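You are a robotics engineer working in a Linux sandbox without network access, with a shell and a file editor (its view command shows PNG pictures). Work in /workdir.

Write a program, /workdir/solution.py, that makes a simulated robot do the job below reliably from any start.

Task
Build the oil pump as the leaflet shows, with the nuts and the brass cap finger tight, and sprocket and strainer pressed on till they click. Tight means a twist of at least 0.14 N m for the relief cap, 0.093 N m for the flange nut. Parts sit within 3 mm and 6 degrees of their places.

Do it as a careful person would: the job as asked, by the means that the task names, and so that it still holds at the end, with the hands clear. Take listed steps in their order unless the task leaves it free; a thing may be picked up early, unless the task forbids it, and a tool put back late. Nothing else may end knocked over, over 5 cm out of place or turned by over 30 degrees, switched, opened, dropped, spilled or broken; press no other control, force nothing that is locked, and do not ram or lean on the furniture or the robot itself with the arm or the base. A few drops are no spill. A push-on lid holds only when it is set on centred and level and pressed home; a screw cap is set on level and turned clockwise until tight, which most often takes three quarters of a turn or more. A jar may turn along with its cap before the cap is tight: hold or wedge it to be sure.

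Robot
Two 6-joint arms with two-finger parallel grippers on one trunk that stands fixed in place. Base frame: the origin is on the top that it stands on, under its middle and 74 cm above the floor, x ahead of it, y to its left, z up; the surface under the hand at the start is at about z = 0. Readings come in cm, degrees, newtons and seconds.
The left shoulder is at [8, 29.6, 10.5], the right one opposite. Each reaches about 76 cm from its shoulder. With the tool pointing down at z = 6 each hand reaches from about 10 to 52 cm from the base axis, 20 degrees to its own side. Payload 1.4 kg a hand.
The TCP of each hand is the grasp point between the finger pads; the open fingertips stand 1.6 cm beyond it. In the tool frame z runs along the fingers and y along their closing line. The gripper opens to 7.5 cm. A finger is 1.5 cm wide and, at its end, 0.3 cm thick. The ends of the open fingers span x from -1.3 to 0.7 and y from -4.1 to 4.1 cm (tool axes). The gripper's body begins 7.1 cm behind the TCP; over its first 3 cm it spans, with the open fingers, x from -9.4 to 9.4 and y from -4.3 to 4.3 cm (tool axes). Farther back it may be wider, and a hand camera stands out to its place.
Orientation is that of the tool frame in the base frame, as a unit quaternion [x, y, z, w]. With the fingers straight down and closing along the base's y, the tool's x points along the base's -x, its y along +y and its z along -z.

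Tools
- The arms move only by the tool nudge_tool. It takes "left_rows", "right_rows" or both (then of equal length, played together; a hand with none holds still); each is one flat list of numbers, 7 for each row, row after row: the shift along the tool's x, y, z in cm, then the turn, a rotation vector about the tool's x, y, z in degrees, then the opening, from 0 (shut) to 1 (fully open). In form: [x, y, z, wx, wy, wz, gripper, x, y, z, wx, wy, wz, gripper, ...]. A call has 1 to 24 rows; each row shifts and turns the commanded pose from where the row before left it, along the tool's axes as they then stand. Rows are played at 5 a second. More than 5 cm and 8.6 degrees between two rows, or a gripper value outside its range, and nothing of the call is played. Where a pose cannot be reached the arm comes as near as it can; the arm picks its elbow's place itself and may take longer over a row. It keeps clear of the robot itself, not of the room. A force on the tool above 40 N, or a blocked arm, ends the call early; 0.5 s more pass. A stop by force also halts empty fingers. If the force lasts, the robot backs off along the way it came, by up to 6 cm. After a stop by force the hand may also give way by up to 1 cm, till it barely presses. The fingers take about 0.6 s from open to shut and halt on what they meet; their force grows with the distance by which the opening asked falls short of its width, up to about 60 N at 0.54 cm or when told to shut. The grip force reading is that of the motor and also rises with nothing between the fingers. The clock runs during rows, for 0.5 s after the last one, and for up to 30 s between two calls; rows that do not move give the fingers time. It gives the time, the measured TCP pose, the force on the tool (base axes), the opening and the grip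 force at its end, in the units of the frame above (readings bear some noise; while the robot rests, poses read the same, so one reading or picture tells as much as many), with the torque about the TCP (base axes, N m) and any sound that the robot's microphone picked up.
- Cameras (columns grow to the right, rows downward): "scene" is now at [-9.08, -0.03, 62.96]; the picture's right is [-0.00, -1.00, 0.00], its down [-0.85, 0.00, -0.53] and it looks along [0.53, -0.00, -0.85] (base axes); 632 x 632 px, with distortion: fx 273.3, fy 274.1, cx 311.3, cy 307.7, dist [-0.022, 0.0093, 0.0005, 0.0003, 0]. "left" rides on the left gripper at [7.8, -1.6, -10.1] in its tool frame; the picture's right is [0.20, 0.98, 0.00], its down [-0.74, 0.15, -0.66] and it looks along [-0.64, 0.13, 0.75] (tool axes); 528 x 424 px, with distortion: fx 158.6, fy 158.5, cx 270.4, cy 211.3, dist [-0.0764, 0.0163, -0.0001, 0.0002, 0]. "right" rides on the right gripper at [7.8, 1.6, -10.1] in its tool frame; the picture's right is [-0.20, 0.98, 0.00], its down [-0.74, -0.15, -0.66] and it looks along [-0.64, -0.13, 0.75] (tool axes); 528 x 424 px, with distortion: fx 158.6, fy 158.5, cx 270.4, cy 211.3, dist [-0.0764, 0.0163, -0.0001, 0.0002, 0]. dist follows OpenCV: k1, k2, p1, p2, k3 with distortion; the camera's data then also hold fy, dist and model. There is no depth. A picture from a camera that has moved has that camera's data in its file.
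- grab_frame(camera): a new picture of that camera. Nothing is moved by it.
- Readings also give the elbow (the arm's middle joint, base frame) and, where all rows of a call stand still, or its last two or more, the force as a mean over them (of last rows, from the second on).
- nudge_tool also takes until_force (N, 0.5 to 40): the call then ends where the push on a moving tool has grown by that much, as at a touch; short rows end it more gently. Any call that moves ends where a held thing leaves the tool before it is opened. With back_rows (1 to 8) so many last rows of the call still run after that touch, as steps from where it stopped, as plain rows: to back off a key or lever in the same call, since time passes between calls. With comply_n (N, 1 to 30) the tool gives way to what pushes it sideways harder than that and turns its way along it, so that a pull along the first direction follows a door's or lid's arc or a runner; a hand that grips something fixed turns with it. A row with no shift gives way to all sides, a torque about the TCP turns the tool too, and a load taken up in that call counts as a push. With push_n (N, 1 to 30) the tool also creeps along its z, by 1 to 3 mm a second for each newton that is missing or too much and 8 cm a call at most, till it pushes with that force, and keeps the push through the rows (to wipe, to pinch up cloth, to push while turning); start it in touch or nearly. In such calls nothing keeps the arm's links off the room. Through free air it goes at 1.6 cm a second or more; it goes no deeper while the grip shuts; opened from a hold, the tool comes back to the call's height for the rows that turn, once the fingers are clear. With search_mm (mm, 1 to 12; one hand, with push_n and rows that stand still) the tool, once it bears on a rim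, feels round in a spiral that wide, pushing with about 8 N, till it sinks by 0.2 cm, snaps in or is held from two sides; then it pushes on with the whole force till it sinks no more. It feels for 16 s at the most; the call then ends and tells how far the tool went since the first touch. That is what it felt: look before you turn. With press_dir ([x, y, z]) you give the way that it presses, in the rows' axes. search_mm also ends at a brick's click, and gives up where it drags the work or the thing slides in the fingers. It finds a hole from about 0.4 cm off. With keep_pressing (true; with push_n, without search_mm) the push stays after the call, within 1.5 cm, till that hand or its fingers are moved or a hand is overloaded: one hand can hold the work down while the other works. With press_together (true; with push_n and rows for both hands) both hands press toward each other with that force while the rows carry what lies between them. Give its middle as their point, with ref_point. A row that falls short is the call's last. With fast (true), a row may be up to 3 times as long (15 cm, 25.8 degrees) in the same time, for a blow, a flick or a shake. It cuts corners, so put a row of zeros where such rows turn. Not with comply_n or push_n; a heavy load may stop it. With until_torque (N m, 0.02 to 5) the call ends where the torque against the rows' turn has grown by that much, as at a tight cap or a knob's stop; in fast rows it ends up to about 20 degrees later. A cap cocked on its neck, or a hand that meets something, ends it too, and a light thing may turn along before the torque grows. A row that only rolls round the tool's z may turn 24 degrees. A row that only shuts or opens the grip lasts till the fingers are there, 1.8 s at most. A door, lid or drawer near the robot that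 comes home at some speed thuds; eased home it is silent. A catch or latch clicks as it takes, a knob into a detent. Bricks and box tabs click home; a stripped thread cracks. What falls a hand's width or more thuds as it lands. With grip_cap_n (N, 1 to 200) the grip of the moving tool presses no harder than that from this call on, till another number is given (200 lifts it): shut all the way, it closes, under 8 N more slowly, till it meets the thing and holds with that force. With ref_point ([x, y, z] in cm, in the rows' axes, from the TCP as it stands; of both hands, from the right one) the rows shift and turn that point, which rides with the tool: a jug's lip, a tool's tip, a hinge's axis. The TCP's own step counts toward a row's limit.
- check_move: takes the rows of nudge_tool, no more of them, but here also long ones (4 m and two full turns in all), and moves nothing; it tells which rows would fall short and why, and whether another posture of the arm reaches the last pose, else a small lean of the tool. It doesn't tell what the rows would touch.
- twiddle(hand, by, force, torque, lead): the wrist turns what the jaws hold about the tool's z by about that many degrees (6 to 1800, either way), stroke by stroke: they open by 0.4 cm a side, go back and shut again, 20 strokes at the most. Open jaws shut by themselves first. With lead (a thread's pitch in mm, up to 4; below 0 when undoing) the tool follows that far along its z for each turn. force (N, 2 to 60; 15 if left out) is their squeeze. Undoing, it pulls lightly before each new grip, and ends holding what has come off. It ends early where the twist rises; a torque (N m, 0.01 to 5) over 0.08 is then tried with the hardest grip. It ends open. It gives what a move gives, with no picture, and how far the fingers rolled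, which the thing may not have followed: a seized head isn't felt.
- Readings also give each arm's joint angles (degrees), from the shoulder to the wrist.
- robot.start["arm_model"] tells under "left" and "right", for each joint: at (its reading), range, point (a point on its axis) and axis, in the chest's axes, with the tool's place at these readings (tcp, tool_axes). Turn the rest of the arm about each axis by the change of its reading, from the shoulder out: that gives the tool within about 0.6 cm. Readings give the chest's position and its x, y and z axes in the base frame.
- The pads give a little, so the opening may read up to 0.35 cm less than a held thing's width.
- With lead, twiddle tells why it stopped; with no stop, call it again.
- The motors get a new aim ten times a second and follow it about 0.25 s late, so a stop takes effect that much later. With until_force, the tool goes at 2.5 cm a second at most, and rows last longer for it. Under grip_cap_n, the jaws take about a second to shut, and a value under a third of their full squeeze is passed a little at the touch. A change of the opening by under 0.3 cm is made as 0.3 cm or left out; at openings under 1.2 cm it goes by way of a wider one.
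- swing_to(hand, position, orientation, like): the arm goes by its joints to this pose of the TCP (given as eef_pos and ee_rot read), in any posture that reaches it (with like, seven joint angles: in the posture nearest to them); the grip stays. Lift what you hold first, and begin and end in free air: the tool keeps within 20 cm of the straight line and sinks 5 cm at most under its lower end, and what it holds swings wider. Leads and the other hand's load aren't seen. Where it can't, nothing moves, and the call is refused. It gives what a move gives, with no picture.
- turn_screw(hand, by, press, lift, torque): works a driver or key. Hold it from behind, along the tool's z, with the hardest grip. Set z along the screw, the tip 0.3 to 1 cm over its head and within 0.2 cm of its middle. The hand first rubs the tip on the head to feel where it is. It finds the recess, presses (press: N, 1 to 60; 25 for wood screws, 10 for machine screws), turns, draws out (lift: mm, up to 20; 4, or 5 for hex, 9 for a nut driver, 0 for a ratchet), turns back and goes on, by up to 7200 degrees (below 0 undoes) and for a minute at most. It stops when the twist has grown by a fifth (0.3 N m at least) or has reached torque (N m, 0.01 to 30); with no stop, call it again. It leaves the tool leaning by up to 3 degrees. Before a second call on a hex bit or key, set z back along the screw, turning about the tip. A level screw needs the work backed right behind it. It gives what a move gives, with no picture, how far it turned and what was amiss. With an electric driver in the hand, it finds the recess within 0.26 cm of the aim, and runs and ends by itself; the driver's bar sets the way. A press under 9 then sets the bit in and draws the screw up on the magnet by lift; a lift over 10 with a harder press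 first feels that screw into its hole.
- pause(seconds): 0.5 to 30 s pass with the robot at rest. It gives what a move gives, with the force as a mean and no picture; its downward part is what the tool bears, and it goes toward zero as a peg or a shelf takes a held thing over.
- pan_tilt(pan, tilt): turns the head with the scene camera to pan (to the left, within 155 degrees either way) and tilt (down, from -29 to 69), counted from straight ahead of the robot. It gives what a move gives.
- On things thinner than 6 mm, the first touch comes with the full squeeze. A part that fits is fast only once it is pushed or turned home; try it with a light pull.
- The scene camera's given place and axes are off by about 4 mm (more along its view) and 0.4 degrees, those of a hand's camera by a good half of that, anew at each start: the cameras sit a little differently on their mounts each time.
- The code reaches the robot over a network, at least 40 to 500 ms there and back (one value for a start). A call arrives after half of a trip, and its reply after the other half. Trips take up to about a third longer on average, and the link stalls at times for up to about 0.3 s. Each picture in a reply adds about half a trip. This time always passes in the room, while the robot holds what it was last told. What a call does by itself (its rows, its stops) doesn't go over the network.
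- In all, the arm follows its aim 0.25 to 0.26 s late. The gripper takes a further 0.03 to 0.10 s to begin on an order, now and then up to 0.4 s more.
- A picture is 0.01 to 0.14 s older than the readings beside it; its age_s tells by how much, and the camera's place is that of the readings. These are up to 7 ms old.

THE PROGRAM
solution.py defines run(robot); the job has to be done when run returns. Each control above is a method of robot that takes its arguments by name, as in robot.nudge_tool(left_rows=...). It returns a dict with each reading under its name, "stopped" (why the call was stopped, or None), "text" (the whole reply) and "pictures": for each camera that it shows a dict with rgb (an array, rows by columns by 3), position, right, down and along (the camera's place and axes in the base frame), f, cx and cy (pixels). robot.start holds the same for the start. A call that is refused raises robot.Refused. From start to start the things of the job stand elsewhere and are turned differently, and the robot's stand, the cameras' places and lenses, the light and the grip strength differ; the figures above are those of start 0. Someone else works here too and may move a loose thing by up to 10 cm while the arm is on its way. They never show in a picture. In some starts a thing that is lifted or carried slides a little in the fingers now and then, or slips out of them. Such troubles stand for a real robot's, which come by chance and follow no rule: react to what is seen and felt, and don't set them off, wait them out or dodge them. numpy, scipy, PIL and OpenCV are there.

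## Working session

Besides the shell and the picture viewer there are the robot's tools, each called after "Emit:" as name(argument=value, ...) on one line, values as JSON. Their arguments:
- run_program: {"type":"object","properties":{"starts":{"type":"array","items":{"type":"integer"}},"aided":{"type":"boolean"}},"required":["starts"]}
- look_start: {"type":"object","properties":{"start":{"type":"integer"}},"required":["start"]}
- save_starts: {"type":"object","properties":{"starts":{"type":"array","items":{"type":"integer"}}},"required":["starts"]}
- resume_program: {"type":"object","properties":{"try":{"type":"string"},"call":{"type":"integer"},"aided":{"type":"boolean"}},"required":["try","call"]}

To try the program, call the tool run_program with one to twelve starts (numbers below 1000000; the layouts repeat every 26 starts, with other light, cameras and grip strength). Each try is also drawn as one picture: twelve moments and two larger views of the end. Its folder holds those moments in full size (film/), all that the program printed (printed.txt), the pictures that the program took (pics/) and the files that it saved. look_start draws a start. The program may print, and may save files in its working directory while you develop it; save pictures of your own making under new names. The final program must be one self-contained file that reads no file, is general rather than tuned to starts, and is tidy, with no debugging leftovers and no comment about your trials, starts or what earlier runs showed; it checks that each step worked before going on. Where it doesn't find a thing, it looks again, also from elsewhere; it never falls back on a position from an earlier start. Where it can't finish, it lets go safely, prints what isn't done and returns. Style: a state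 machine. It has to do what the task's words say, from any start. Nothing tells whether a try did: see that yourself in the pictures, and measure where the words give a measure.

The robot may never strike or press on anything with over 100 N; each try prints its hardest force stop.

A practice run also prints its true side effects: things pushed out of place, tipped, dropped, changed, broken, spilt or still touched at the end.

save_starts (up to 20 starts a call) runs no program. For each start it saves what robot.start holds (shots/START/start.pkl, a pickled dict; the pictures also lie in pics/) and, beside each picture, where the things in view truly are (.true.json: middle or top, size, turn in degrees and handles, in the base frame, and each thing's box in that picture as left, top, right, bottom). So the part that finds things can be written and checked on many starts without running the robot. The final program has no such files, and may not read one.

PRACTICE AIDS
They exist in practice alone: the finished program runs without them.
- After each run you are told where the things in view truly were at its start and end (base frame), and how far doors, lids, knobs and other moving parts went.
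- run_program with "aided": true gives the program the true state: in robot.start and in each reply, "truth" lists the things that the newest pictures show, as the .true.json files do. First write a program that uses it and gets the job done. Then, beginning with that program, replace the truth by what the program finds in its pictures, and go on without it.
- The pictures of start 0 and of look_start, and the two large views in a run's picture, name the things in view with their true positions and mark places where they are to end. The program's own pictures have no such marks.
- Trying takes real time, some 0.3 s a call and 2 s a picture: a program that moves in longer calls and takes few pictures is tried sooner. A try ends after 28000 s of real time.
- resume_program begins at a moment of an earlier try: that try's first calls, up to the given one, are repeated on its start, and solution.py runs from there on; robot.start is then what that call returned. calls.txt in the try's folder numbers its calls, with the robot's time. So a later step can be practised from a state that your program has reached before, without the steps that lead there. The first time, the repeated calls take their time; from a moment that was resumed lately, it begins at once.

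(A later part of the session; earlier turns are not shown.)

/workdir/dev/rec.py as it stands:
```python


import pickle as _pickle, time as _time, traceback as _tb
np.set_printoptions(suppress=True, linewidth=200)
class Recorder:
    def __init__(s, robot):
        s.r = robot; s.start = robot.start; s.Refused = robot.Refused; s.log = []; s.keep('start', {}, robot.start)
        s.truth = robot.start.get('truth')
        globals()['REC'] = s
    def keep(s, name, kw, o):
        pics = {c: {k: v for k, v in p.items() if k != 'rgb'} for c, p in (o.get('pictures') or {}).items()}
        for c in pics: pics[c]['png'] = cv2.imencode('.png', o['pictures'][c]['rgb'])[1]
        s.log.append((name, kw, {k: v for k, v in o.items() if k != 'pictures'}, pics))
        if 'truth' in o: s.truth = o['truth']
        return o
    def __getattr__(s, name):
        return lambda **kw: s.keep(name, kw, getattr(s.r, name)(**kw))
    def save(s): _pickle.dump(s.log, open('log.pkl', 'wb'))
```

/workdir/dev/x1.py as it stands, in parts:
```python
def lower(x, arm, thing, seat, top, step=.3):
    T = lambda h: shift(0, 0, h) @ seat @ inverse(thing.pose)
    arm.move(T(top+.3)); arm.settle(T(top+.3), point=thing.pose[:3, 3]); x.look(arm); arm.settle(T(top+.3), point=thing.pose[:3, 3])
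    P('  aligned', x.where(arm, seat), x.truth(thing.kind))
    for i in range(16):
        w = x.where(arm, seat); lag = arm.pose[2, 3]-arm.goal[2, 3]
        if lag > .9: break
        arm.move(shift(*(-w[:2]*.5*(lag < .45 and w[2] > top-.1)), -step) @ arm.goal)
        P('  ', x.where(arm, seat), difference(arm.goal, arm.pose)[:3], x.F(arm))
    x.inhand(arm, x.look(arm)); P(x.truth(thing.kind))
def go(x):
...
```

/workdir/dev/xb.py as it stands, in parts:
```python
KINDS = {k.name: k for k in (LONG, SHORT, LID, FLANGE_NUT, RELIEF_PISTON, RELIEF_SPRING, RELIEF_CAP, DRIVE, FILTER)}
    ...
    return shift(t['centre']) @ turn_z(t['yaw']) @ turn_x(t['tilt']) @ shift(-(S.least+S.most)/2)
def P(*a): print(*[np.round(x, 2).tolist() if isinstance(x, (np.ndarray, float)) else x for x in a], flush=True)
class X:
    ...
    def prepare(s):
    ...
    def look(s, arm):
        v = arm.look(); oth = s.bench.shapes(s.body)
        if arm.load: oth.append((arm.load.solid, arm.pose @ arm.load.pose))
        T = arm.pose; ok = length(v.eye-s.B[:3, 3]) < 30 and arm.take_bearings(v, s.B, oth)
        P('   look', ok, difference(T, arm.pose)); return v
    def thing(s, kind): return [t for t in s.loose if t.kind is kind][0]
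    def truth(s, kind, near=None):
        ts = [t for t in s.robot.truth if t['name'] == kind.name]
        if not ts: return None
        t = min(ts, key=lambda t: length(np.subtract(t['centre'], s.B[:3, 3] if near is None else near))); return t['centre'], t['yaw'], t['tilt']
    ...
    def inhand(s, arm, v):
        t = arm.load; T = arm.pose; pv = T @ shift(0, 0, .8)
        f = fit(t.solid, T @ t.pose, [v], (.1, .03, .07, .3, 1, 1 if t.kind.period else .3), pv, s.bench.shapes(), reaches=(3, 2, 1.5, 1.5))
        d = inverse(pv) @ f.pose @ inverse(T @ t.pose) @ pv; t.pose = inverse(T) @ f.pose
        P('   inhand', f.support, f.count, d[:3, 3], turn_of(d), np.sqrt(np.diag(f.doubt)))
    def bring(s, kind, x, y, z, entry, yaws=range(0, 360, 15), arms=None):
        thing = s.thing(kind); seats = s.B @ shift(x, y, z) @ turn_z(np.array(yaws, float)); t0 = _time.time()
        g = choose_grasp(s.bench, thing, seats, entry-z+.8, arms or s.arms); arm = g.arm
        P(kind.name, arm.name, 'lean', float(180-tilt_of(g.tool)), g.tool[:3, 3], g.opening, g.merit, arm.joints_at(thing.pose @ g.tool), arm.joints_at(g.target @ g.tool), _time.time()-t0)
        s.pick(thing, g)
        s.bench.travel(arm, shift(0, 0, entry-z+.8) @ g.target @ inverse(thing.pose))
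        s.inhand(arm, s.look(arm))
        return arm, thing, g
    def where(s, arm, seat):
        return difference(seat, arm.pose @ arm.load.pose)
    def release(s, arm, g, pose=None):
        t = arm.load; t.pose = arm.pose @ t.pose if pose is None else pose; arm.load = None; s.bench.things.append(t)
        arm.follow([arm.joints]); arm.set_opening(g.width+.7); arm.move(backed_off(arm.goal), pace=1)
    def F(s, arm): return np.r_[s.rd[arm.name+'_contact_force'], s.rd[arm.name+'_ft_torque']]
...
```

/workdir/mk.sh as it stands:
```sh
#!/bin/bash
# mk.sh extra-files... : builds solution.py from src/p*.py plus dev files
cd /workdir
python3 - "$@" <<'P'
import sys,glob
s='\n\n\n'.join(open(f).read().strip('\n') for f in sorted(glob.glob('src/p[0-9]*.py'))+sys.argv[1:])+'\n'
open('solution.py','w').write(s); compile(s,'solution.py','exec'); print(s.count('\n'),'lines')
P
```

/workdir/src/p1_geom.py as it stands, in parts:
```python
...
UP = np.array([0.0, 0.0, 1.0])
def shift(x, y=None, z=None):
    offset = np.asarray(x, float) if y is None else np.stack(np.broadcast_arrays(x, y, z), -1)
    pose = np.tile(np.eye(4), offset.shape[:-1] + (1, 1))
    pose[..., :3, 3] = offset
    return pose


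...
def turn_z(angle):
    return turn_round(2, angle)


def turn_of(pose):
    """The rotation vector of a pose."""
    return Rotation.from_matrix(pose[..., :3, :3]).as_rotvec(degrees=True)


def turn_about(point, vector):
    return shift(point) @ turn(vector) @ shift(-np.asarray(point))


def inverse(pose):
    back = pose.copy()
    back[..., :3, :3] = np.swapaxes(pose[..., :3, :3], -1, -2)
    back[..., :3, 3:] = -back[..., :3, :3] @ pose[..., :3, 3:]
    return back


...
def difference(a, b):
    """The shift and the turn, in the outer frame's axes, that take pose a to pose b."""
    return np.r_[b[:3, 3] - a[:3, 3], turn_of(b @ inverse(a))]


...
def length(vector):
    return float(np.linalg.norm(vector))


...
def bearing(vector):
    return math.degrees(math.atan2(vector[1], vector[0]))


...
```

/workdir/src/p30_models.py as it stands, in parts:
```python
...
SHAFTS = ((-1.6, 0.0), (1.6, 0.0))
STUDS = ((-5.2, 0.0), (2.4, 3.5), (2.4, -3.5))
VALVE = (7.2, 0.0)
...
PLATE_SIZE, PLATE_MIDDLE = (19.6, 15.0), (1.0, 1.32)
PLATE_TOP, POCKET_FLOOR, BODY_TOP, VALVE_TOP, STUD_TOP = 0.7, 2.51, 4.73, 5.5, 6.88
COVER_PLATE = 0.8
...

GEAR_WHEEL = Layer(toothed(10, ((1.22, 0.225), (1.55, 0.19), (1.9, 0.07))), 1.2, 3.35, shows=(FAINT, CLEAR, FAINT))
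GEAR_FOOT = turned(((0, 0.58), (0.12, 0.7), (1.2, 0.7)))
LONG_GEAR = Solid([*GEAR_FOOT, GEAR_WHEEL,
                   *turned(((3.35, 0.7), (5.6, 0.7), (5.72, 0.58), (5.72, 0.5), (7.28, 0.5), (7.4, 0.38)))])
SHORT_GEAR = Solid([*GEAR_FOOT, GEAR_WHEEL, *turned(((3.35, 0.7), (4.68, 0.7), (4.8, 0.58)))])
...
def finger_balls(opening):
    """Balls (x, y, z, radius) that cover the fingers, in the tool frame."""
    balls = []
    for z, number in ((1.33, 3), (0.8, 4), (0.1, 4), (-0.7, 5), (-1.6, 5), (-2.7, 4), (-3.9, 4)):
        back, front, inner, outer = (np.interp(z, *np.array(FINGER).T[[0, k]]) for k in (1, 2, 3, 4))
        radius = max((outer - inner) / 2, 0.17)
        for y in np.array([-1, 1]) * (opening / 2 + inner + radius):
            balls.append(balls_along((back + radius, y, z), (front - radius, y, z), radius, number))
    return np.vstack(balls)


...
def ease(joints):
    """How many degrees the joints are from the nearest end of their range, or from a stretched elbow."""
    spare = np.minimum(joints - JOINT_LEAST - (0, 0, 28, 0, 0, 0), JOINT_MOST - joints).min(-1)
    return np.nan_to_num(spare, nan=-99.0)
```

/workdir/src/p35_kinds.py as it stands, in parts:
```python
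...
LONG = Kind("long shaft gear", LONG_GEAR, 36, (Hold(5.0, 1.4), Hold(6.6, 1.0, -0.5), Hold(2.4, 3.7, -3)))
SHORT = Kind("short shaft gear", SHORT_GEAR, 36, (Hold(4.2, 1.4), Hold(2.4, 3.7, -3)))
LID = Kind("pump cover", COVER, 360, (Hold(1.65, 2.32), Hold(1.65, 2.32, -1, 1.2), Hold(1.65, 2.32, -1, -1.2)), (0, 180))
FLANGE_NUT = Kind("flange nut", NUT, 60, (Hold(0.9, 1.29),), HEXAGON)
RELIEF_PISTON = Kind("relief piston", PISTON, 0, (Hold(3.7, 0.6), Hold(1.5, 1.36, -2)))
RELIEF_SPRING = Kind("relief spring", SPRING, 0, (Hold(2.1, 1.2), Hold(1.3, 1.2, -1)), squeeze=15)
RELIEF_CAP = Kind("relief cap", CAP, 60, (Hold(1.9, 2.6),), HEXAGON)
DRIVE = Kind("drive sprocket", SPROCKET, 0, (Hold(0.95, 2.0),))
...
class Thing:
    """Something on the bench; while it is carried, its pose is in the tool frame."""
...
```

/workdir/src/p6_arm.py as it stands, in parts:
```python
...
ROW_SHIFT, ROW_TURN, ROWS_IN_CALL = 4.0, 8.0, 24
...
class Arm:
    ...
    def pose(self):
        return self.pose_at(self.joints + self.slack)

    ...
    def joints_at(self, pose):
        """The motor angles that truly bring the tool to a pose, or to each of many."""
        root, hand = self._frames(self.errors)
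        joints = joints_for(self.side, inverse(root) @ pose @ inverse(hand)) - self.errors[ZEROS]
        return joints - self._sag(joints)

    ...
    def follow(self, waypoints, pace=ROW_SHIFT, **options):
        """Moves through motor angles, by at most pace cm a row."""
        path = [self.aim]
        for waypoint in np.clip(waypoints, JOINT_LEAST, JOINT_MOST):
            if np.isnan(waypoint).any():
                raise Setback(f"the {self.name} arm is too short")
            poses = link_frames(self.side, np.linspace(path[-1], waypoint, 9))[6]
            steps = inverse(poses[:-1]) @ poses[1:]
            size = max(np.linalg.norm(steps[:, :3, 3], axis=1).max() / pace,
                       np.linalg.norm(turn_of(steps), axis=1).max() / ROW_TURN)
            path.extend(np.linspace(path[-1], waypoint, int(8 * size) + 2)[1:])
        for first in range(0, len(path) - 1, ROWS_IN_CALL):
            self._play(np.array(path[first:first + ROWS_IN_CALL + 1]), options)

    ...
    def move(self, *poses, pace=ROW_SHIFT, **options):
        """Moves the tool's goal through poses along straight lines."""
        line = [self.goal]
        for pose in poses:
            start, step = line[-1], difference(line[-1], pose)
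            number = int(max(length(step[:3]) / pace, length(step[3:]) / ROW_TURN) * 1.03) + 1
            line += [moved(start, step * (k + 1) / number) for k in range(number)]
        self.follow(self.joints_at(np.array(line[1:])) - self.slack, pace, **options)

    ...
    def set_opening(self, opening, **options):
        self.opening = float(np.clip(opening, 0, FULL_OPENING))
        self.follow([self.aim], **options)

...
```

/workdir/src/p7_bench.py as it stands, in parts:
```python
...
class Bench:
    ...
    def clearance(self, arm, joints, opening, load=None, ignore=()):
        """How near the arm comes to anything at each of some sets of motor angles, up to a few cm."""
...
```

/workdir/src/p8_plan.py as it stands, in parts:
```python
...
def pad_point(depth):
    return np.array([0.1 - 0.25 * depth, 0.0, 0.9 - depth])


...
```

```bash
cd /workdir && head -68 runs/012_start5/printed.txt | tr -d ',' | cut -c1-130; sed -i "s/for x in a\], flush=True)/for x in a], flush=True, file=_TR)/; s/^def P(/_TR = open('trace.txt', 'w')\ndef P(/" dev/xb.py
```

```text
   look True [-0.04 -0.02 0.15 2.98 2.18 -3.8]
   look True [0.03 -0.04 -0.1 -0.13 -0.16 -0.1]
   look True [-0.02 -0.04 0.05 -0.17 0.06 -0.08]
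right [-0.57 0.01 -0.03 -0.59 -1.27 4.77 -0.03 -0.39 -0.38 -0.06 -0.89 0.0 -0.02 -0.02 0.14 0.02 0.03]
   look True [0.55 0.57 -0.66 2.02 1.61 -1.08]
   look True [0.04 0.05 -0.06 0.31 -0.09 0.1]
   look True [-0.06 -0.02 -0.04 -0.01 0.05 0.09]
left [0.31 0.36 0.16 1.89 0.25 -0.94 1.21 0.17 -0.33 0.09 -0.75 -0.0 -0.03 0.01 0.0 0.02 -0.05]
   look False [0.0 0.0 0.0 0.0 0.0 0.0]
[24.82 14.99 2.6] 2.56 [0.1 0.8 0.4 0.0 0.01 0.04]
[24.93 14.92 2.28] 2.11 [1.9 -1.0 0.4 0.05 0.06 -0.05]
[25.0 14.92 1.78] 1.66 [-0.7 -1.2 1.2 0.05 0.03 0.05]
[24.96 14.96 1.57] 1.21 [-2.3 0.7 3.0 0.03 0.01 -0.03]
[24.95 14.97 1.55] 0.76 [-1.1 0.3 7.4 0.09 0.02 0.04]
[24.95 14.97 1.52] 0.31 [-1.6 1.1 12.4 0.1 0.05 0.0]
long shaft gear left lean 7.5 [0.11 -0.0 5.09] 3.2 5.79 [0.59 -19.02 135.72 53.93 90.68 8.78] [35.58 31.25 76.41 62.49 89.98 6.63]
   see long shaft gear 0.74 [0.53 0.21 0.01 0.0 0.0 -0.61]
   see long shaft gear 0.71 [-0.03 -0.03 0.05 0.02 -0.0 0.12]
   miss [0.04 -0.04 0.02 -0.05 0.11 -0.11]
   grip 1.33 1.4 33.0 [-0.0 0.0 0.0]
   look True [-0.09 -0.15 -0.02 -0.18 0.17 -0.17]
   inhand 0.69 205 [0.04 0.01 -0.0] [-0.02 -0.21 -0.19] [0.04 0.01 0.05 0.27 0.71 0.49]
   look True [0.05 0.0 -0.01 0.0 -0.06 0.0]
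  aligned [0.01 0.02 2.44 -0.02 -0.08 -0.03] ([38.9 6.7 7.5] 150.0 0)
   [0.09 -0.07 2.22 -0.16 -0.15 -0.04] [0.1 0.1 -0.08] [0.5 0.2 -1.3 0.02 0.03 -0.01]
   [0.01 -0.02 1.7 -0.05 -0.05 -0.06] [0.08 0.09 -0.29] [2.3 -0.7 -0.7 0.04 -0.02 0.0]
   [0.0 -0.0 1.33 -0.05 -0.05 -0.06] [0.09 0.13 -0.36] [-4.3 2.7 -3.5 -0.01 -0.03 -0.02]
   [0.02 -0.01 1.15 -0.05 -0.05 -0.05] [0.1 0.11 -0.24] [0.3 0.5 -1.6 0.04 -0.01 0.03]
   [0.03 -0.02 0.75 -0.04 -0.05 -0.06] [0.1 0.08 -0.35] [1.3 -1.2 -1.7 0.06 0.03 0.02]
   [0.02 -0.04 0.6 -0.04 -0.05 -0.07] [0.09 0.06 -0.2] [-0.8 -0.5 -1.2 0.04 0.02 0.01]
   [0.0 -0.05 0.22 -0.03 -0.05 -0.07] [0.07 0.04 -0.29] [1.5 -1.2 -1.7 0.02 0.0 -0.01]
   [0.0 -0.05 -0.1 -0.13 -0.16 -0.07] [0.07 0.05 -0.3] [0.8 -0.8 -1.0 0.04 -0.02 0.0]
   [0.02 -0.06 -0.15 -0.13 -0.16 -0.07] [0.1 0.06 -0.05] [2.8 -2.2 2.6 0.09 0.08 -0.05]
   [0.02 -0.07 -0.15 -0.13 -0.16 -0.07] [0.11 0.05 0.25] [3.2 -2.4 3.8 0.19 -0.01 -0.01]
   [0.04 -0.08 -0.18 -0.19 -0.25 -0.07] [0.1 0.02 0.52] [4.4 -2.8 6.9 0.17 0.14 0.0]
   [0.04 -0.07 -0.19 -0.19 -0.25 -0.07] [0.13 0.06 0.81] [3.1 -2.6 6.8 0.16 -0.04 0.04]
   [0.03 -0.07 -0.23 -0.48 -0.66 -0.07] [0.06 0.04 1.06] [2.1 -1.1 6.8 0.15 0.17 -0.01]
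   look True [0.06 0.05 0.13 0.01 0.07 0.08]
   inhand 0.67 116 [0.02 0.0 -0.01] [0.0 -0.02 -0.08] [0.04 0.02 0.06 0.29 0.93 0.57]
([39.0 6.6 4.9] 150.0 0)
   look True [0.02 0.01 -0.09 0.02 -0.01 0.06]
([39.0 6.6 4.9] 150.0 0)
yaw -119.9
short shaft gear left lean 7.5 [-0.02 -0.01 5.11] 3.2 4.43 [13.84 6.41 113.06 50.98 90.88 10.97] [39.01 36.24 68.36 65.49 90.44 9.
   see short shaft gear 0.76 [0.45 -0.02 0.01 -0.0 -0.0 -0.32]
   see short shaft gear 0.71 [-0.06 0.0 0.01 0.0 -0.01 0.04]
   miss [0.09 0.02 0.07 0.06 0.1 -0.03]
   grip 1.31 1.4 34.0 [0.1 0.0 0.06]
   look True [-0.1 -0.07 -0.03 -0.0 0.09 -0.18]
   inhand 0.76 211 [0.04 0.0 0.0] [0.01 0.02 0.1] [0.03 0.01 0.05 0.27 0.7 0.43]
   look True [0.08 0.07 -0.0 0.13 -0.08 0.17]
  aligned [-0.11 -0.05 2.33 0.15 0.1 -0.18] ([38.9 3.4 6.0] -60.0 1)
   [-0.11 -0.01 2.11 0.07 0.35 -0.08] [-0.14 0.02 -0.46] [-5.5 3.7 -3.9 -0.01 -0.1 -0.02]
   [0.05 -0.12 2.04 -0.15 0.08 -0.08] [-0.05 -0.07 -0.23] [1.2 0.1 0.0 -0.01 -0.02 0.02]
   [-0.02 -0.03 1.7 0.0 0.27 -0.08] [-0.1 0.01 -0.27] [0.3 -1.2 -1.4 0.01 0.03 0.03]
   [-0.04 0.01 1.4 0.12 0.37 -0.08] [-0.12 0.02 -0.27] [0.0 -1.2 -0.6 0.02 -0.02 0.04]
   [0.05 -0.04 1.06 0.02 0.25 -0.08] [-0.04 -0.02 -0.31] [2.5 -3.7 0.3 0.07 0.06 0.04]
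   [0.03 -0.03 0.84 0.02 0.25 -0.08] [-0.06 -0.01 -0.23] [0.2 -1.4 -1.0 -0.01 -0.01 -0.01]
   [0.03 -0.02 0.51 0.02 0.25 -0.08] [-0.06 -0.01 -0.26] [1.1 0.0 -1.3 0.03 0.01 0.02]
   [0.05 -0.03 0.09 0.01 0.26 -0.09] [-0.05 -0.03 -0.38] [1.3 -1.5 -1.3 0.02 0.03 -0.02]
   [0.02 -0.0 -0.1 0.11 0.37 -0.08] [-0.08 -0.02 -0.27] [0.8 -2.1 1.4 0.1 -0.02 0.02]
   [0.02 -0.01 -0.13 0.12 0.36 -0.08] [-0.08 -0.05 -0.0] [-0.7 -1.0 3.4 0.09 -0.11 0.01]
   [0.03 -0.01 -0.14 0.02 0.25 -0.09] [-0.07 -0.03 0.28] [2.4 -2.8 5.2 0.09 -0.14 0.04]
   [0.02 -0.04 -0.16 -0.13 0.17 -0.1] [-0.07 -0.03 0.56] [3.0 -4.5 5.4 0.18 0.09 0.06]
   [0.05 -0.06 -0.19 -0.52 -0.31 -0.11] [-0.1 -0.04 0.83] [2.2 -2.0 5.8 0.16 -0.01 0.01]
   [0.06 -0.07 -0.2 -0.52 -0.31 -0.11] [-0.1 -0.05 1.12] [3.3 -3.4 7.0 0.17 0.1 0.03]
   look True [0.01 -0.02 0.13 0.08 0.09 -0.0]
   inhand 0.74 127 [-0.0 -0.0 -0.01] [-0.01 -0.02 0.28] [0.04 0.02 0.06 0.29 0.9 0.56]
```

```bash
cd /workdir && python3 - <<'E'
s=open('src/p30_models.py').read()
s=s.replace("= 0.7, 2.51, 4.73, 5.5, 6.88","= 0.77, 2.58, 4.8, 5.57, 6.95")
s=s.replace("for z, number in ((1.33, 3), (0.8, 4)","for z, number in ((1.38, 3), (0.85, 4)")
s=s.replace("1.2, 3.35, shows","1.4, 3.55, shows").replace("(0.12, 0.7), (1.2, 0.7)","(0.12, 0.7), (1.4, 0.7)").replace("((3.35, 0.7)","((3.55, 0.7)")
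open('src/p30_models.py','w').write(s)
s=open('src/p8_plan.py').read()
s=s.replace("0.0, 0.9 - depth]","0.0, 1.05 - depth]")
open('src/p8_plan.py','w').write(s)
s=open('dev/x1.py').read()
a=s.index('def go(')
open('dev/xb.py','a').write(s[:a].replace("for i in range(16)","for i in range(20)").replace("        P('  ', x.where","        if loud: P('  ', x.where").replace("step=.3)","step=.3, loud=True)").replace("; P(x.truth(thing.kind))","; P(x.where(arm, seat), x.truth(thing.kind))")+'''
def first3(x):
    arm, t, g = x.bring(LONG, *SHAFTS[0], 1.2, BODY_TOP)
    lower(x, arm, t, g.target, 2.2, .8, False); x.release(arm, g)
    y = bearing((inverse(x.B) @ t.pose)[:3, 0]); P('yaw', y)
    arm, t, g = x.bring(SHORT, *SHAFTS[1], 1.2, BODY_TOP, np.arange(0, 360, 36)+18-y)
    lower(x, arm, t, g.target, 2.2, .8, False); x.release(arm, g)
    arm, t, g = x.bring(LID, 0, 0, BODY_TOP, 8.7, [0])
    lower(x, arm, t, g.target, 8.7-BODY_TOP, .8, False); x.release(arm, g); x.look(arm); P(x.truth(LID))
def dump(x):
    d = dict(B=x.B, arms=[{k: v for k, v in vars(a).items() if k not in ('robot', 'readings', 'load')} for a in x.arms], things=[([k for k, v in globals().items() if v is t.solid][0], t.pose, t.kind and t.kind.name, t in x.loose) for t in x.bench.things])
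    _pickle.dump(d, open('state.pkl', 'wb')); P('dumped at call', len(x.robot.log)-1)
def restore(x, run):
    d = _pickle.load(open(f'/workdir/runs/{run}/state.pkl', 'rb')); x.B = d['B']; x.bench.things = []; x.loose = []
    for a, v in zip(x.arms, d['arms']): vars(a).update(v)
    for s, p, k, l in d['things']:
        t = Thing(globals()[s], p, k and KINDS[k]); x.bench.things.append(t)
        if l: x.loose.append(t)
        if s == 'BODY': x.body = t
''')
E
cat > dev/x2.py <<'E'
def sweep(x, arm, c, a, dz=0., **kw):
    T = arm.goal; n = int(abs(a)/7.6)+1
    arm.move(*[shift(0, 0, dz*(k+1)/n) @ turn_about(c, (0, 0, a*(k+1)/n)) @ T for k in range(n)], **kw)
def span(x, arm, c, T, opening, ign=()):
    a = np.arange(-200, 201, 5.); TT = shift(c) @ turn_z(a) @ shift(-c) @ T; q = arm.joints_at(TT); ok = ease(q) > 3
    ok[ok] = x.bench.clearance(arm, q[ok], opening, ignore=ign) > 0.0
    lo = hi = 40
    while ok[lo-1]: lo -= 1
    while ok[hi+1]: hi += 1
    return a[lo], a[hi]
def go(x):
    x.prepare(); first3(x); dump(x)
    z0 = BODY_TOP+.8
    arm, t, g = x.bring(FLANGE_NUT, *STUDS[2], STUD_TOP-.3, STUD_TOP); seat = shift(0, 0, z0-STUD_TOP+.3) @ g.target; c = seat[:3, 3]
    lo, hi = span(x, arm, c, seat @ inverse(t.pose), 2.3); P('span', lo, hi); A = min(180, (hi-lo)//60*60)
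    sweep(x, arm, c, (lo+hi+A)/2); seat = seat @ turn_z((lo+hi+A)/2); x.inhand(arm, x.look(arm))
    lower(x, arm, t, seat, STUD_TOP-z0)
    arm.move(shift(0, 0, .4) @ arm.goal)
    for k in range(12):
        for j in range(3):
            sweep(x, arm, c, -A/3, -.02); d = difference(arm.goal, arm.pose); P(k, x.where(arm, seat)[:3], d, x.F(arm), arm.width, x.rd['text'].split('\n')[0], [l for l in x.rd['text'].split('\n') if 'sound' in l or 'heard' in l])
            if d[5] > 4: break
        x.look(arm); P(x.truth(FLANGE_NUT))
        if d[5] > 4: break
        arm.move(shift(0, 0, d[2]) @ arm.goal); arm.set_opening(2.3); sweep(x, arm, c, A); arm.set_opening(0); arm.move(shift(0, 0, -.4) @ arm.goal)
    x.release(arm, g); x.look(arm); P(x.truth(FLANGE_NUT))
E
./mk.sh dev/rec.py dev/xb.py dev/x2.py
```

```text
1289 lines
```

Emit:
run_program(starts=[5], aided=true)

```text
start 5: the program crashed; ended at 356 s after 263 calls; force stops 0; side effects: none; picture: runs/013_start5/film.png
truly, at the start (base frame, cm): long shaft gear middle [24.0, 29.6, 3.7], turned -173.0 degrees; short shaft gear middle [34.3, 22.9, 2.4], turned -34.0 degrees; pump cover middle [17.2, -3.8, 1.1], turned -3.0 degrees; relief piston middle [38.8, -9.6, 2.1], turned 21.0 degrees; relief spring middle [31.5, -39.0, 1.3], turned 174.0 degrees; flange nut middle [26.3, -12.6, 0.6], turned -72.0 degrees; flange nut middle [20.4, -16.5, 0.6], turned -150.0 degrees; flange nut middle [20.4, -23.5, 0.6], turned 163.0 degrees; relief cap middle [21.9, -29.7, 1.5], turned 11.0 degrees; drive sprocket middle [32.1, 37.6, 0.7], turned 127.0 degrees; oil strainer middle [49.3, 26.2, 1.6], turned -147.0 degrees; leaflet middle [70.1, 6.9, 13.3], turned -87.0 degrees; engine oil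 bottle middle [73.0, -55.0, 10.2], turned -89.0 degrees
truly, at the end (base frame, cm): long shaft gear middle [39.0, 6.6, 4.9], turned 150.0 degrees; short shaft gear middle [39.0, 3.4, 3.6], turned -59.0 degrees; pump cover middle [39.1, 6.1, 5.9], turned -90.0 degrees; relief piston middle [38.8, -9.6, 2.1], turned 21.0 degrees; relief spring middle [31.5, -39.0, 1.3], turned 174.0 degrees; flange nut middle [35.5, 2.6, 6.2], turned -135.0 degrees; flange nut middle [20.4, -16.5, 0.6], turned -150.0 degrees; flange nut middle [20.4, -23.5, 0.6], turned 163.0 degrees; relief cap middle [21.9, -29.7, 1.5], turned 11.0 degrees; oil strainer middle [49.3, 26.2, 1.6], turned -147.0 degrees; leaflet middle [70.1, 6.9, 13.3], turned -87.0 degrees
Traceback (most recent call last):
  File "solution.py", line 1231, in run
    try: go(X(robot))
         ~~^^^^^^^^^^
  File "solution.py", line 1284, in go
    sweep(x, arm, c, -A/3, -.02); d = difference(arm.goal, arm.pose); P(k, x.where(arm, seat)[:3], d, x.F(arm), arm.width, x.rd['text'].split('\n')[0], [l for l in x.rd['text'].split('\n') if 'sound' in l or 'heard' in l])
    ~~~~~^^^^^^^^^^^^^^^^^^^^^^^
  File "solution.py", line 1266, in sweep
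    arm.move(*[shift(0, 0, dz*(k+1)/n) @ turn_about(c, (0, 0, a*(k+1)/n)) @ T for k in range(n)], **kw)
    ~~~~~~~~^^^^^^^^^^^^^^^^^^^^^^^^^^^^^^^^^^^^^^^^^^^^^^^^^^^^^^^^^^^^^^^^^^^^^^^^^^^^^^^^^^^^^^^^^^^
  File "solution.py", line 891, in move
    self.follow(self.joints_at(np.array(line[1:])) - self.slack, pace, **options)
    ~~~~~~~~~~~^^^^^^^^^^^^^^^^^^^^^^^^^^^^^^^^^^^^^^^^^^^^^^^^^^^^^^^^^^^^^^^^^^
  File "solution.py", line 860, in follow
    self._play(np.array(path[first:first + ROWS_IN_CALL + 1]), options)
    ~~~~~~~~~~^^^^^^^^^^^^^^^^^^^^^^^^^^^^^^^^^^^^^^^^^^^^^^^^^^^^^^^^^
  File "solution.py", line 876, in _play
    raise Setback(f"the {self.name} arm was stopped: {reply['stopped']}")
<run_path>.Setback: the left arm was stopped: stopped in row 7 (left hand): the held thing left the tool; the commanded pose is now the measured one
```

```bash
cd /workdir; cat runs/013_start5/trace.txt | tr -d ',' | grep -v "look True" | cut -c1-150
```

```text
right [-0.38 0.16 -0.39 -0.42 -1.01 4.86 -0.03 -0.54 -0.32 -0.06 -0.82 -0.05 -0.07 0.0 0.22 0.02 0.14]
left [0.17 0.31 0.1 2.03 0.26 -1.03 1.11 0.02 -0.32 0.04 -0.76 -0.01 -0.02 0.01 -0.04 0.1 -0.01]
long shaft gear left lean 7.5 [0.13 -0.0 5.23] 3.2 5.8 [0.24 -18.99 135.46 54.03 90.63 8.37] [35.5 31.04 76.85 62.17 89.96 6.57] 2.83
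   see long shaft gear 0.73 [0.31 0.02 -0.01 0.0 -0.0 -0.56]
   see long shaft gear 0.72 [0.02 0.02 -0.04 0.04 -0.03 0.02]
   miss [-0.06 -0.0 -0.0 -0.08 0.28 -0.13]
   grip 1.33 1.4 31.7 [-0.03 0.0 0.02]
   inhand 0.69 197 [-0.02 0.01 -0.02] [-0.02 -0.29 -0.38] [0.04 0.01 0.05 0.27 0.66 0.49]
  aligned [-0.17 0.09 2.24 0.19 0.37 -0.3] ([38.8 6.7 7.2] 150.0 1)
   inhand 0.72 106 [0.02 -0.0 -0.01] [0.01 0.12 -0.31] [0.04 0.02 0.06 0.29 0.82 0.6]
[0.05 -0.07 -0.04 -0.65 -0.9 -0.06] ([39.0 6.6 4.9] 150.0 1)
yaw -120.06
short shaft gear left lean 7.5 [-0.04 -0.01 5.25] 3.2 4.38 [14.88 6.61 112.93 50.83 89.1 -2.96] [39.77 36.24 68.59 65.2 88.66 -4.1] 1.01
   see short shaft gear 0.74 [0.28 -0.04 0.0 -0.0 -0.0 -0.25]
   see short shaft gear 0.73 [-0.0 0.0 -0.03 -0.02 -0.03 0.06]
   miss [0.06 0.03 -0.01 -0.02 0.09 -0.22]
   grip 1.31 1.4 33.9 [0.05 0.0 -0.0]
   inhand 0.73 196 [0.0 -0.0 -0.0] [0.04 -0.11 -0.2] [0.03 0.01 0.05 0.27 0.7 0.45]
  aligned [0.02 -0.0 2.46 -0.12 -0.17 0.05] ([39.0 3.4 6.1] -60.0 0)
   inhand 0.67 111 [-0.02 -0.0 -0.01] [0.01 0.09 0.04] [0.04 0.02 0.06 0.29 0.92 0.58]
[0.1 -0.09 -0.05 -1.07 -1.39 -0.14] ([39.0 3.4 3.6] -60.0 0)
pump cover left lean 7.5 [-0.04 0.0 2.7] 4.12 1.98 [68.43 21.7 98.87 53.61 96.06 66.43] [39.99 32.36 72.39 67.92 83.52 -48.7] 0.19
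   see pump cover 0.64 [0.09 -0.19 0.04 -0.0 -0.0 0.15]
   see pump cover 0.6 [-0.03 0.01 0.02 0.0 0.01 0.18]
   miss [-0.03 0.16 -0.27 0.4 0.14 0.18]
   grip 2.33 2.32 39.8 [-0.1 0.0 -0.22]
   inhand 0.64 305 [0.02 -0.01 -0.0] [0.03 -0.44 0.44] [0.02 0.01 0.03 0.26 0.45 0.19]
  aligned [0.01 0.0 4.16 0.05 0.15 -0.15] ([39.0 5.9 10.0] -90.0 1)
   inhand 0.66 275 [-0.03 0.0 0.01] [-0.03 1.05 -0.61] [0.02 0.01 0.03 0.26 0.43 0.2]
[0.02 -0.02 0.04 0.22 -1.26 0.42] ([39.0 6.0 5.9] -90.0 1)
([39.0 6.0 5.9] -90.0 0)
dumped at call 132
flange nut left lean 7.5 [-0.04 0.0 1.95] 3.09 4.51 [65.7 50.66 52.98 65.96 88.2 -4.89] [43.46 30.56 72.42 66.9 88.97 -0.32] 0.28
   see flange nut 0.73 [0.27 -0.06 -0.0 0.0 0.0 0.08]
   see flange nut 0.59 [-0.02 -0.02 -0.01 0.02 -0.01 0.26]
   miss [0.09 -0.05 0.29 -0.29 -0.33 0.25]
   grip 1.2 1.29 38.6 [0.07 0.0 0.26]
   inhand 0.52 80 [-0.03 -0.01 -0.0] [0.01 -0.05 -0.02] [0.04 0.02 0.06 0.3 0.98 0.99]
span -115.0 115.0
   inhand 0.54 81 [-0.01 0.0 -0.0] [-0.01 0.01 0.02] [0.04 0.02 0.06 0.3 0.97 0.99]
  aligned [-0.01 0.01 1.64 0.04 0.08 -0.02] ([35.5 2.6 7.7] 45.0 0)
   [-0.06 0.04 1.29 0.07 0.15 -0.03] [-0.01 0.3 -0.12] [-3.5 2.8 -1.5 0.0 0.02 -0.01]
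   [0.04 -0.05 1.1 -0.11 -0.03 -0.05] [0.03 0.21 -0.01] [0.6 -0.6 0.9 0.06 0.05 0.01]
   [-0.0 -0.06 0.89 -0.13 0.06 -0.06] [-0.04 0.17 0.08] [1.1 -0.6 0.8 0.06 -0.01 -0.05]
   [-0.06 -0.04 0.8 -0.07 0.14 -0.09] [-0.09 0.22 0.29] [1.9 -1.4 4.0 0.08 0.0 -0.01]
   [-0.06 -0.06 0.77 -0.32 -0.12 -0.1] [-0.08 0.22 0.56] [1.9 -1.5 4.7 0.06 0.04 -0.03]
   [-0.05 -0.07 0.76 -0.66 -0.57 -0.14] [-0.1 0.23 0.85] [1.5 -0.6 4.1 0.01 0.05 -0.04]
   [-0.07 -0.08 0.73 -0.84 -0.69 -0.15] [-0.13 0.21 1.12] [2.0 -0.5 7.4 0.11 0.12 -0.01]
   inhand 0.58 80 [0.0 0.0 0.0] [-0.0 -0.02 0.01] [0.04 0.02 0.06 0.3 0.96 0.99]
[-0.04 -0.02 0.78 -0.77 -0.79 -0.15] ([35.5 2.6 6.9] 45.0 0)
0 [-0.07 -0.05 0.71] [0.13 0.13 0.7 -0.8 -1.03 0.64] [0.3 -0.3 1.2 0.13 0.03 0.07] 1.2 t: 173.3 []
0 [-0.06 -0.01 0.68] [0.16 -0.11 0.7 -1.25 -1.16 0.39] [1.6 -0.3 2.0 -0.04 0.05 0.05] 1.2 t: 175.6 []
0 [0.05 0.02 0.68] [0.02 -0.23 0.73 -1.4 -0.65 0.34] [0.1 -2.4 4.2 -0.02 -0.02 0.04] 1.2 t: 177.8 []
([35.5 2.6 6.8] -135.0 0)
1 [-0.36 0.03 0.3] [-0.18 0.15 0.05 -0.11 0.15 0.45] [-1.9 1.7 0.3 0.01 0.05 0.05] 1.23 t: 189.7 []
1 [-0.14 0.28 0.32] [0.03 0.19 0.08 -0.1 -0.29 0.66] [-1.3 3.8 0.4 -0.13 -0.06 0.04] 1.23 t: 191.9 []
1 [0.22 0.21 0.32] [0.2 0.01 0.1 -0.42 -0.56 0.23] [1.9 -3.0 1.8 0.07 0.04 0.08] 1.23 t: 194.1 []
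([35.5 2.6 6.8] 45.0 0)
2 [-0.44 0.06 0.1] [-0.26 0.03 0.21 -0.51 -0.15 0.29] [0.0 -1.1 1.9 0.07 0.09 0.07] 1.23 t: 206.1 []
2 [-0.12 0.39 0.09] [-0.07 0.21 0.22 -0.28 -0.15 0.81] [-1.8 1.1 1.2 0.09 -0.06 0.07] 1.23 t: 208.3 []
2 [0.27 0.27 0.08] [0.1 0.13 0.22 -0.06 -0.59 0.47] [-1.1 1.5 0.2 -0.06 -0.01 0.04] 1.23 t: 210.5 []
([35.5 2.6 6.7] -134.0 0)
3 [-0.47 0.11 -0.27] [-0.25 -0.09 0.08 -0.76 0.08 0.61] [-1.1 -0.7 0.4 0.05 -0.03 0.08] 1.6 t: 222.2 []
3 [-0.16 0.44 -0.29] [-0.23 0.15 0.07 -0.28 0.4 0.78] [-1.6 2.4 -0.1 0.04 -0.12 0.06] 1.6 t: 224.5 []
3 [0.31 0.32 -0.33] [0.01 0.24 0.06 0.22 -0.15 0.69] [-4.3 2.9 0.5 0.05 -0.05 0.12] 1.6 t: 226.7 []
([35.5 2.6 6.7] 48.0 0)
4 [-0.5 0.16 -0.67] [-0.29 -0.05 0.08 -0.57 0.5 0.64] [-3.0 2.4 -0.1 0.1 -0.01 0.08] 1.6 t: 238.7 []
4 [-0.15 0.52 -0.62] [-0.24 0.23 0.15 0.4 0.43 0.94] [-0.1 0.5 2.1 0.08 -0.08 0.07] 1.6 t: 241.0 []
4 [0.38 0.37 -0.62] [0.06 0.29 0.17 0.82 -0.5 1.03] [1.4 -0.3 1.0 0.01 -0.18 0.03] 1.6 t: 243.2 []
([35.5 2.6 6.6] -128.0 0)
5 [-0.44 0.05 -0.68] [-0.29 -0.27 0.36 -1.05 0.22 0.84] [0.6 -1.7 3.0 0.1 0.16 0.08] 1.59 t: 255.5 []
5 [-0.14 0.43 -0.65] [-0.37 0.13 0.41 -0.05 0.19 0.95] [-2.1 1.8 0.4 0.03 -0.09 0.05] 1.58 t: 257.7 []
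5 [0.31 0.29 -0.63] [-0.09 0.33 0.45 0.5 -0.38 0.79] [1.4 -2.0 3.2 0.04 -0.11 0.09] 1.58 t: 259.9 []
([35.5 2.6 6.5] 57.0 0)
6 [-0.46 0.1 -0.68] [-0.3 -0.37 0.37 -1.03 0.28 1.06] [0.9 -3.8 2.0 0.12 0.16 0.13] 1.58 t: 271.9 []
6 [-0.13 0.49 -0.64] [-0.49 0.09 0.43 0.09 0.28 0.53] [-0.9 1.2 -0.1 -0.12 -0.04 0.07] 1.58 t: 274.1 []
6 [0.39 0.39 -0.61] [-0.13 0.48 0.48 0.64 0.0 1.18] [3.0 -4.8 4.2 0.14 0.0 0.1] 1.58 t: 276.3 []
([35.5 2.6 6.5] -120.0 0)
7 [-0.61 0.22 -0.69] [-0.41 -0.37 0.34 -1.03 0.39 1.17] [-0.2 -0.2 2.5 0.22 0.15 0.12] 1.58 t: 288.5 []
7 [-0.16 0.7 -0.63] [-0.59 0.21 0.42 0.28 0.58 0.68] [-2.0 -0.1 -0.2 0.06 -0.07 0.1] 1.58 t: 290.7 []
7 [0.45 0.42 -0.62] [-0.2 0.53 0.45 1.13 -0.03 0.85] [-2.3 1.7 -0.1 0.04 -0.22 0.08] 1.58 t: 292.9 []
([35.5 2.6 6.4] 60.0 0)
8 [-0.61 0.15 -0.67] [-0.42 -0.51 0.37 -1.16 0.25 0.93] [2.6 -1.9 2.0 0.12 0.21 0.16] 1.58 t: 305.0 []
8 [-0.2 0.61 -0.6] [-0.69 0.1 0.46 -0.07 0.66 0.76] [0.7 -1.7 1.3 -0.03 0.04 0.03] 1.58 t: 307.3 []
8 [0.43 0.45 -0.64] [-0.25 0.61 0.44 0.84 0.3 1.0] [-2.7 5.0 0.2 0.08 0.01 0.06] 1.58 t: 309.5 []
([35.5 2.6 6.3] -119.0 0)
9 [-0.64 0.3 -0.7] [-0.43 -0.45 0.35 -1.66 0.79 0.79] [-0.7 0.3 0.8 0.23 0.13 0.11] 1.56 t: 321.2 []
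9 [-0.16 0.85 -0.62] [-0.74 0.27 0.46 0.33 0.91 0.75] [-0.8 -1.0 3.8 -0.01 -0.02 0.04] 1.55 t: 323.5 []
9 [0.55 0.52 -0.62] [-0.25 0.71 0.47 1.3 -0.11 0.84] [2.7 -2.2 5.6 0.13 0.05 0.07] 1.55 t: 325.7 []
([35.5 2.6 6.3] 62.0 0)
10 [-0.58 0.28 -0.65] [-0.43 -0.6 0.39 -2.21 0.36 0.86] [1.0 -3.0 3.7 0.19 0.07 0.15] 1.56 t: 337.5 []
10 [-0.12 0.88 -0.67] [-0.85 0.27 0.39 0.11 1.08 0.73] [-2.1 1.3 3.3 0.0 -0.02 0.07] 1.56 t: 339.7 []
10 [0.52 0.5 -0.6] [-0.38 0.82 0.48 1.0 0.07 0.74] [4.8 -3.7 4.7 0.09 0.17 0.06] 1.56 t: 342.1 []
([35.5 2.6 6.2] -102.0 0)
11 [-1.21 0.57 -0.73] [-0.99 -0.48 0.28 -1.46 1.39 -0.14] [0.9 -5.1 3.1 0.29 0.02 0.01] 1.19 t: 353.9 []
```

```bash
cd /workdir && python3 - <<'E'
s=open('src/p6_arm.py').read()
s=s.replace('''np.linalg.norm(turn_of(steps), axis=1).max() / ROW_TURN)''','''np.linalg.norm(turn_of(steps), axis=1).max() / (ROW_TURN * (3 if "fast" in options else 1)))''')
s=s.replace('''length(step[3:]) / ROW_TURN) * 1.03) + 1''','''length(step[3:]) / (3 * ROW_TURN)) * 1.03) + 1''')
open('src/p6_arm.py','w').write(s)
s=open('dev/x2.py').read()
open('dev/xb.py','a').write(s[s.index('def span'):s.index('def go')]+'''
def which(x):
    for s in range(26):
        if _pickle.load(open(f'/workdir/shots/{s}/start.pkl', 'rb'))['left_eef_pos'] == x.rd['left_eef_pos']: return s
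def extra(x): return [l for l in x.rd['text'].split('\\n') if not l.startswith(('t:', 'left_', 'right_', 'chest', 'head', 'left joints', 'right joints'))]
def screw(x, arm, t, g, seat, z, pitch, n=16, sq=20):
    H = inverse(t.pose); c = seat[:3, 3]
    lo, hi = span(x, arm, c, seat @ H, g.width*1.16+.8); A = min(180, (hi-lo)//60*60); P('span', lo, hi); a0 = (lo+hi+A)/2
    T = lambda a, z: shift(0, 0, z) @ seat @ turn_z(a) @ H
    def arc(a, b, z, z2, step, **kw):
        k = int(abs(b-a)/step)+2
        try: arm.move(*T(np.linspace(a, b, k), np.linspace(z, z2, k))[1:], **kw)
        except Setback as e: P(str(e)); return True
    a = 0
    for k in range(n):
        t0 = _time.time(); b = a0-A if k else a0-A
        st = arc(a, b, z-.3, z-.35, 15 if k % 2 else 22, fast=True, until_torque=.15); w = x.where(arm, seat); P(k, w, difference(arm.goal, arm.pose), x.F(arm), arm.width, x.rd['t'], extra(x))
        if st: break
        z -= pitch*(a-b)/360
        arm.opening = g.width*1.16+.8; arm.move(T(b, z+.1), T(b, z+.1)); a = a0; arc(b, a, z+.1, z+.1, 22, fast=True); P('    back', x.where(arm, seat))
        arm.set_opening(0, grip_cap_n=sq)
        if k % 3 == 0: x.look(arm); P(x.truth(t.kind), _time.time()-t0)
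    a = x.where(arm, seat)[5]; arm.set_opening(0, grip_cap_n=60); arc(a, a+3, z, z, 8); arc(a+3, a+15, z, z, 8); a += 15
    for i in range(22):
        arc(a, a-2, z-.1, z-.1, 8); a -= 2; x.rd.update(x.robot.pause(seconds=.5)); P(a, x.where(arm, seat), x.F(arm)[5], arm.width, extra(x))
        if i % 3 == 0: arm.look(); P(x.truth(t.kind))
''')
E
cat > dev/x2.py <<'E'
def press(x, arm, t, seat, forces):
    for F in forces:
        d = arm.pose[:3, :3].T @ -UP
        x.rd.update(x.robot.nudge_tool(**{arm.name+'_rows': [0, 0, 0, 0, 0, 0, arm.opening/7.5]*8}, push_n=F, press_dir=d.tolist()))
        P(F, x.where(arm, seat), x.F(arm), x.rd['t'], extra(x)); x.look(arm); P(x.truth(t.kind))
def go(x):
    s = which(x); x.prepare(); dump(x)
    if s == 5:
        first3(x); z0 = BODY_TOP+.8
        arm, t, g = x.bring(FLANGE_NUT, *STUDS[2], STUD_TOP-.3, STUD_TOP); seat = shift(0, 0, z0-STUD_TOP+.3) @ g.target
        lower(x, arm, t, seat, STUD_TOP-z0, .5, False)
        screw(x, arm, t, g, seat, .75, .125); x.release(arm, g); x.look(arm); P(x.truth(FLANGE_NUT))
    if s == 8:
        arm, t, g = x.bring(RELIEF_PISTON, *VALVE, 2.6, VALVE_TOP)
        lower(x, arm, t, g.target, VALVE_TOP-2.6, .5); x.release(arm, g); x.look(arm); tr = x.truth(RELIEF_PISTON); P(tr)
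        z = tr[0][2]-2.1 if tr else 2; t.pose = x.B @ shift(*VALVE, z)
        arm, t, g = x.bring(RELIEF_SPRING, *VALVE, 4.6, 6.8)
        lower(x, arm, t, g.target, 2.2, .4); x.release(arm, g); x.look(arm); P(x.truth(RELIEF_SPRING)); dump(x)
        arm, t, g = x.bring(RELIEF_CAP, *VALVE, BODY_TOP, 7.5)
        lower(x, arm, t, g.target, 2.7, .4)
        screw(x, arm, t, g, g.target, x.where(arm, g.target)[2], .1); x.release(arm, g); x.look(arm); P(x.truth(RELIEF_CAP))
    if s == 12:
        first3(x)
        arm, t, g = x.bring(DRIVE, *SHAFTS[0], 7.1, 8.6)
        lower(x, arm, t, g.target, 1.5, .3); press(x, arm, t, g.target, (8, 12, 16, 20, 25, 30))
E
./mk.sh dev/rec.py dev/xb.py dev/x2.py
```

```text
1321 lines
```

Emit:
run_program(starts=[5,8,12], aided=true)

```text
start 5: the program ran to its end; ended at 319 s after 272 calls; force stops 0; side effects: none; picture: runs/014_start5/film.png
truly, at the start (base frame, cm): long shaft gear middle [24.0, 29.6, 3.7], turned -173.0 degrees; short shaft gear middle [34.3, 22.9, 2.4], turned -34.0 degrees; pump cover middle [17.2, -3.8, 1.1], turned -3.0 degrees; relief piston middle [38.8, -9.6, 2.1], turned 21.0 degrees; relief spring middle [31.5, -39.0, 1.3], turned 174.0 degrees; flange nut middle [26.3, -12.6, 0.6], turned -72.0 degrees; flange nut middle [20.4, -16.5, 0.6], turned -150.0 degrees; flange nut middle [20.4, -23.5, 0.6], turned 163.0 degrees; relief cap middle [21.9, -29.7, 1.5], turned 11.0 degrees; drive sprocket middle [32.1, 37.6, 0.7], turned 127.0 degrees; oil strainer middle [49.3, 26.2, 1.6], turned -147.0 degrees; leaflet middle [70.1, 6.9, 13.3], turned -87.0 degrees; engine oil bottle middle [73.0, -55.0, 10.2], turned -89.0 degrees
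truly, at the end (base frame, cm): long shaft gear middle [39.0, 6.6, 4.9], turned 165.0 degrees; short shaft gear middle [39.0, 3.4, 3.6], turned -75.0 degrees; pump cover middle [39.0, 6.0, 5.9], turned -90.0 degrees; relief piston middle [38.8, -9.6, 2.1], turned 21.0 degrees; relief spring middle [31.5, -39.0, 1.3], turned 174.0 degrees; flange nut middle [35.5, 2.6, 6.2], turned -67.0 degrees; flange nut middle [20.4, -16.5, 0.6], turned -150.0 degrees; flange nut middle [20.4, -23.5, 0.6], turned 163.0 degrees; relief cap middle [21.9, -29.7, 1.5], turned 11.0 degrees; oil strainer middle [49.3, 26.2, 1.6], turned -147.0 degrees; leaflet middle [70.1, 6.9, 13.3], turned -87.0 degrees

start 8: the program ran to its end; ended at 306 s after 249 calls; force stops 0; side effects: none; picture: runs/014_start8/film.png
truly, at the start (base frame, cm): long shaft gear middle [51.7, 39.9, 3.7], turned 145.0 degrees; short shaft gear middle [52.9, 25.7, 2.4], turned 27.0 degrees; pump cover middle [26.6, 7.8, 1.1], turned -131.0 degrees; relief piston middle [51.1, 6.1, 2.1], turned -69.0 degrees; relief spring middle [21.4, -20.6, 1.3], turned 13.0 degrees; flange nut middle [30.9, -8.8, 0.6], turned 29.0 degrees; flange nut middle [23.2, -9.1, 0.6], turned 111.0 degrees; flange nut middle [38.0, -18.4, 0.6], turned -159.0 degrees; relief cap middle [21.6, -28.3, 1.5], turned -148.0 degrees; drive sprocket middle [31.8, 26.1, 0.7], turned 77.0 degrees; oil strainer middle [41.3, 42.4, 1.6], turned 126.0 degrees; leaflet middle [69.7, -3.0, 13.3], turned -87.0 degrees; engine oil bottle middle [73.0, -55.0, 10.2], turned -89.0 degrees
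truly, at the end (base frame, cm): long shaft gear middle [51.7, 39.9, 3.7], turned 145.0 degrees; short shaft gear middle [52.9, 25.7, 2.4], turned 27.0 degrees; pump cover middle [26.6, 7.8, 1.1], turned -131.0 degrees; relief piston middle [39.8, -8.0, 0.7], turned -115.0 degrees; relief spring middle [20.7, -0.9, 0.6], turned 82.0 degrees; flange nut middle [30.9, -8.8, 0.6], turned 29.0 degrees; flange nut middle [23.2, -9.1, 0.6], turned 111.0 degrees; flange nut middle [38.0, -18.4, 0.6], turned -159.0 degrees; relief cap middle [42.8, -10.7, 1.3], turned 128.0 degrees; drive sprocket middle [31.8, 26.1, 0.7], turned 77.0 degrees; oil strainer middle [41.3, 42.4, 1.6], turned 126.0 degrees; leaflet middle [69.7, -3.0, 13.3], turned -87.0 degrees

start 12: the program ran to its end; ended at 194 s after 167 calls; force stops 0; side effects: op sprocket is still touched; picture: runs/014_start12/film.png
truly, at the start (base frame, cm): long shaft gear middle [22.7, 36.6, 3.7], turned 77.0 degrees; short shaft gear middle [40.7, 18.1, 2.4], turned -125.0 degrees; pump cover middle [21.0, 19.6, 1.1], turned 51.0 degrees; relief piston middle [29.6, -4.9, 2.1], turned -158.0 degrees; relief spring middle [34.0, -37.9, 1.3], turned -53.0 degrees; flange nut middle [51.5, 0.8, 0.6], turned -133.0 degrees; flange nut middle [15.3, 1.6, 0.6], turned -58.0 degrees; flange nut middle [23.6, -14.2, 0.6], turned 127.0 degrees; relief cap middle [44.6, -34.5, 1.5], turned 13.0 degrees; drive sprocket middle [51.7, 25.8, 0.7], turned -80.0 degrees; oil strainer middle [21.4, -1.3, 1.6], turned -111.0 degrees; leaflet middle [68.4, -1.5, 13.3], turned -91.0 degrees; engine oil bottle middle [73.0, -55.0, 10.2], turned -89.0 degrees
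truly, at the end (base frame, cm): long shaft gear middle [39.0, 6.6, 4.9], turned 28.0 degrees; pump cover middle [38.9, 6.1, 5.9], turned -90.0 degrees; relief piston middle [29.6, -4.9, 2.1], turned -158.0 degrees; relief spring middle [34.0, -37.9, 1.3], turned -53.0 degrees; flange nut middle [51.5, 0.8, 0.6], turned -133.0 degrees; flange nut middle [15.3, 1.6, 0.6], turned -58.0 degrees; flange nut middle [23.6, -14.2, 0.6], turned 127.0 degrees; relief cap middle [44.6, -34.5, 1.5], turned 13.0 degrees; drive sprocket middle [39.0, 6.6, 7.8], turned -108.0 degrees; oil strainer middle [21.4, -1.3, 1.6], turned -111.0 degrees; leaflet middle [68.4, -1.5, 13.3], turned -91.0 degrees
```

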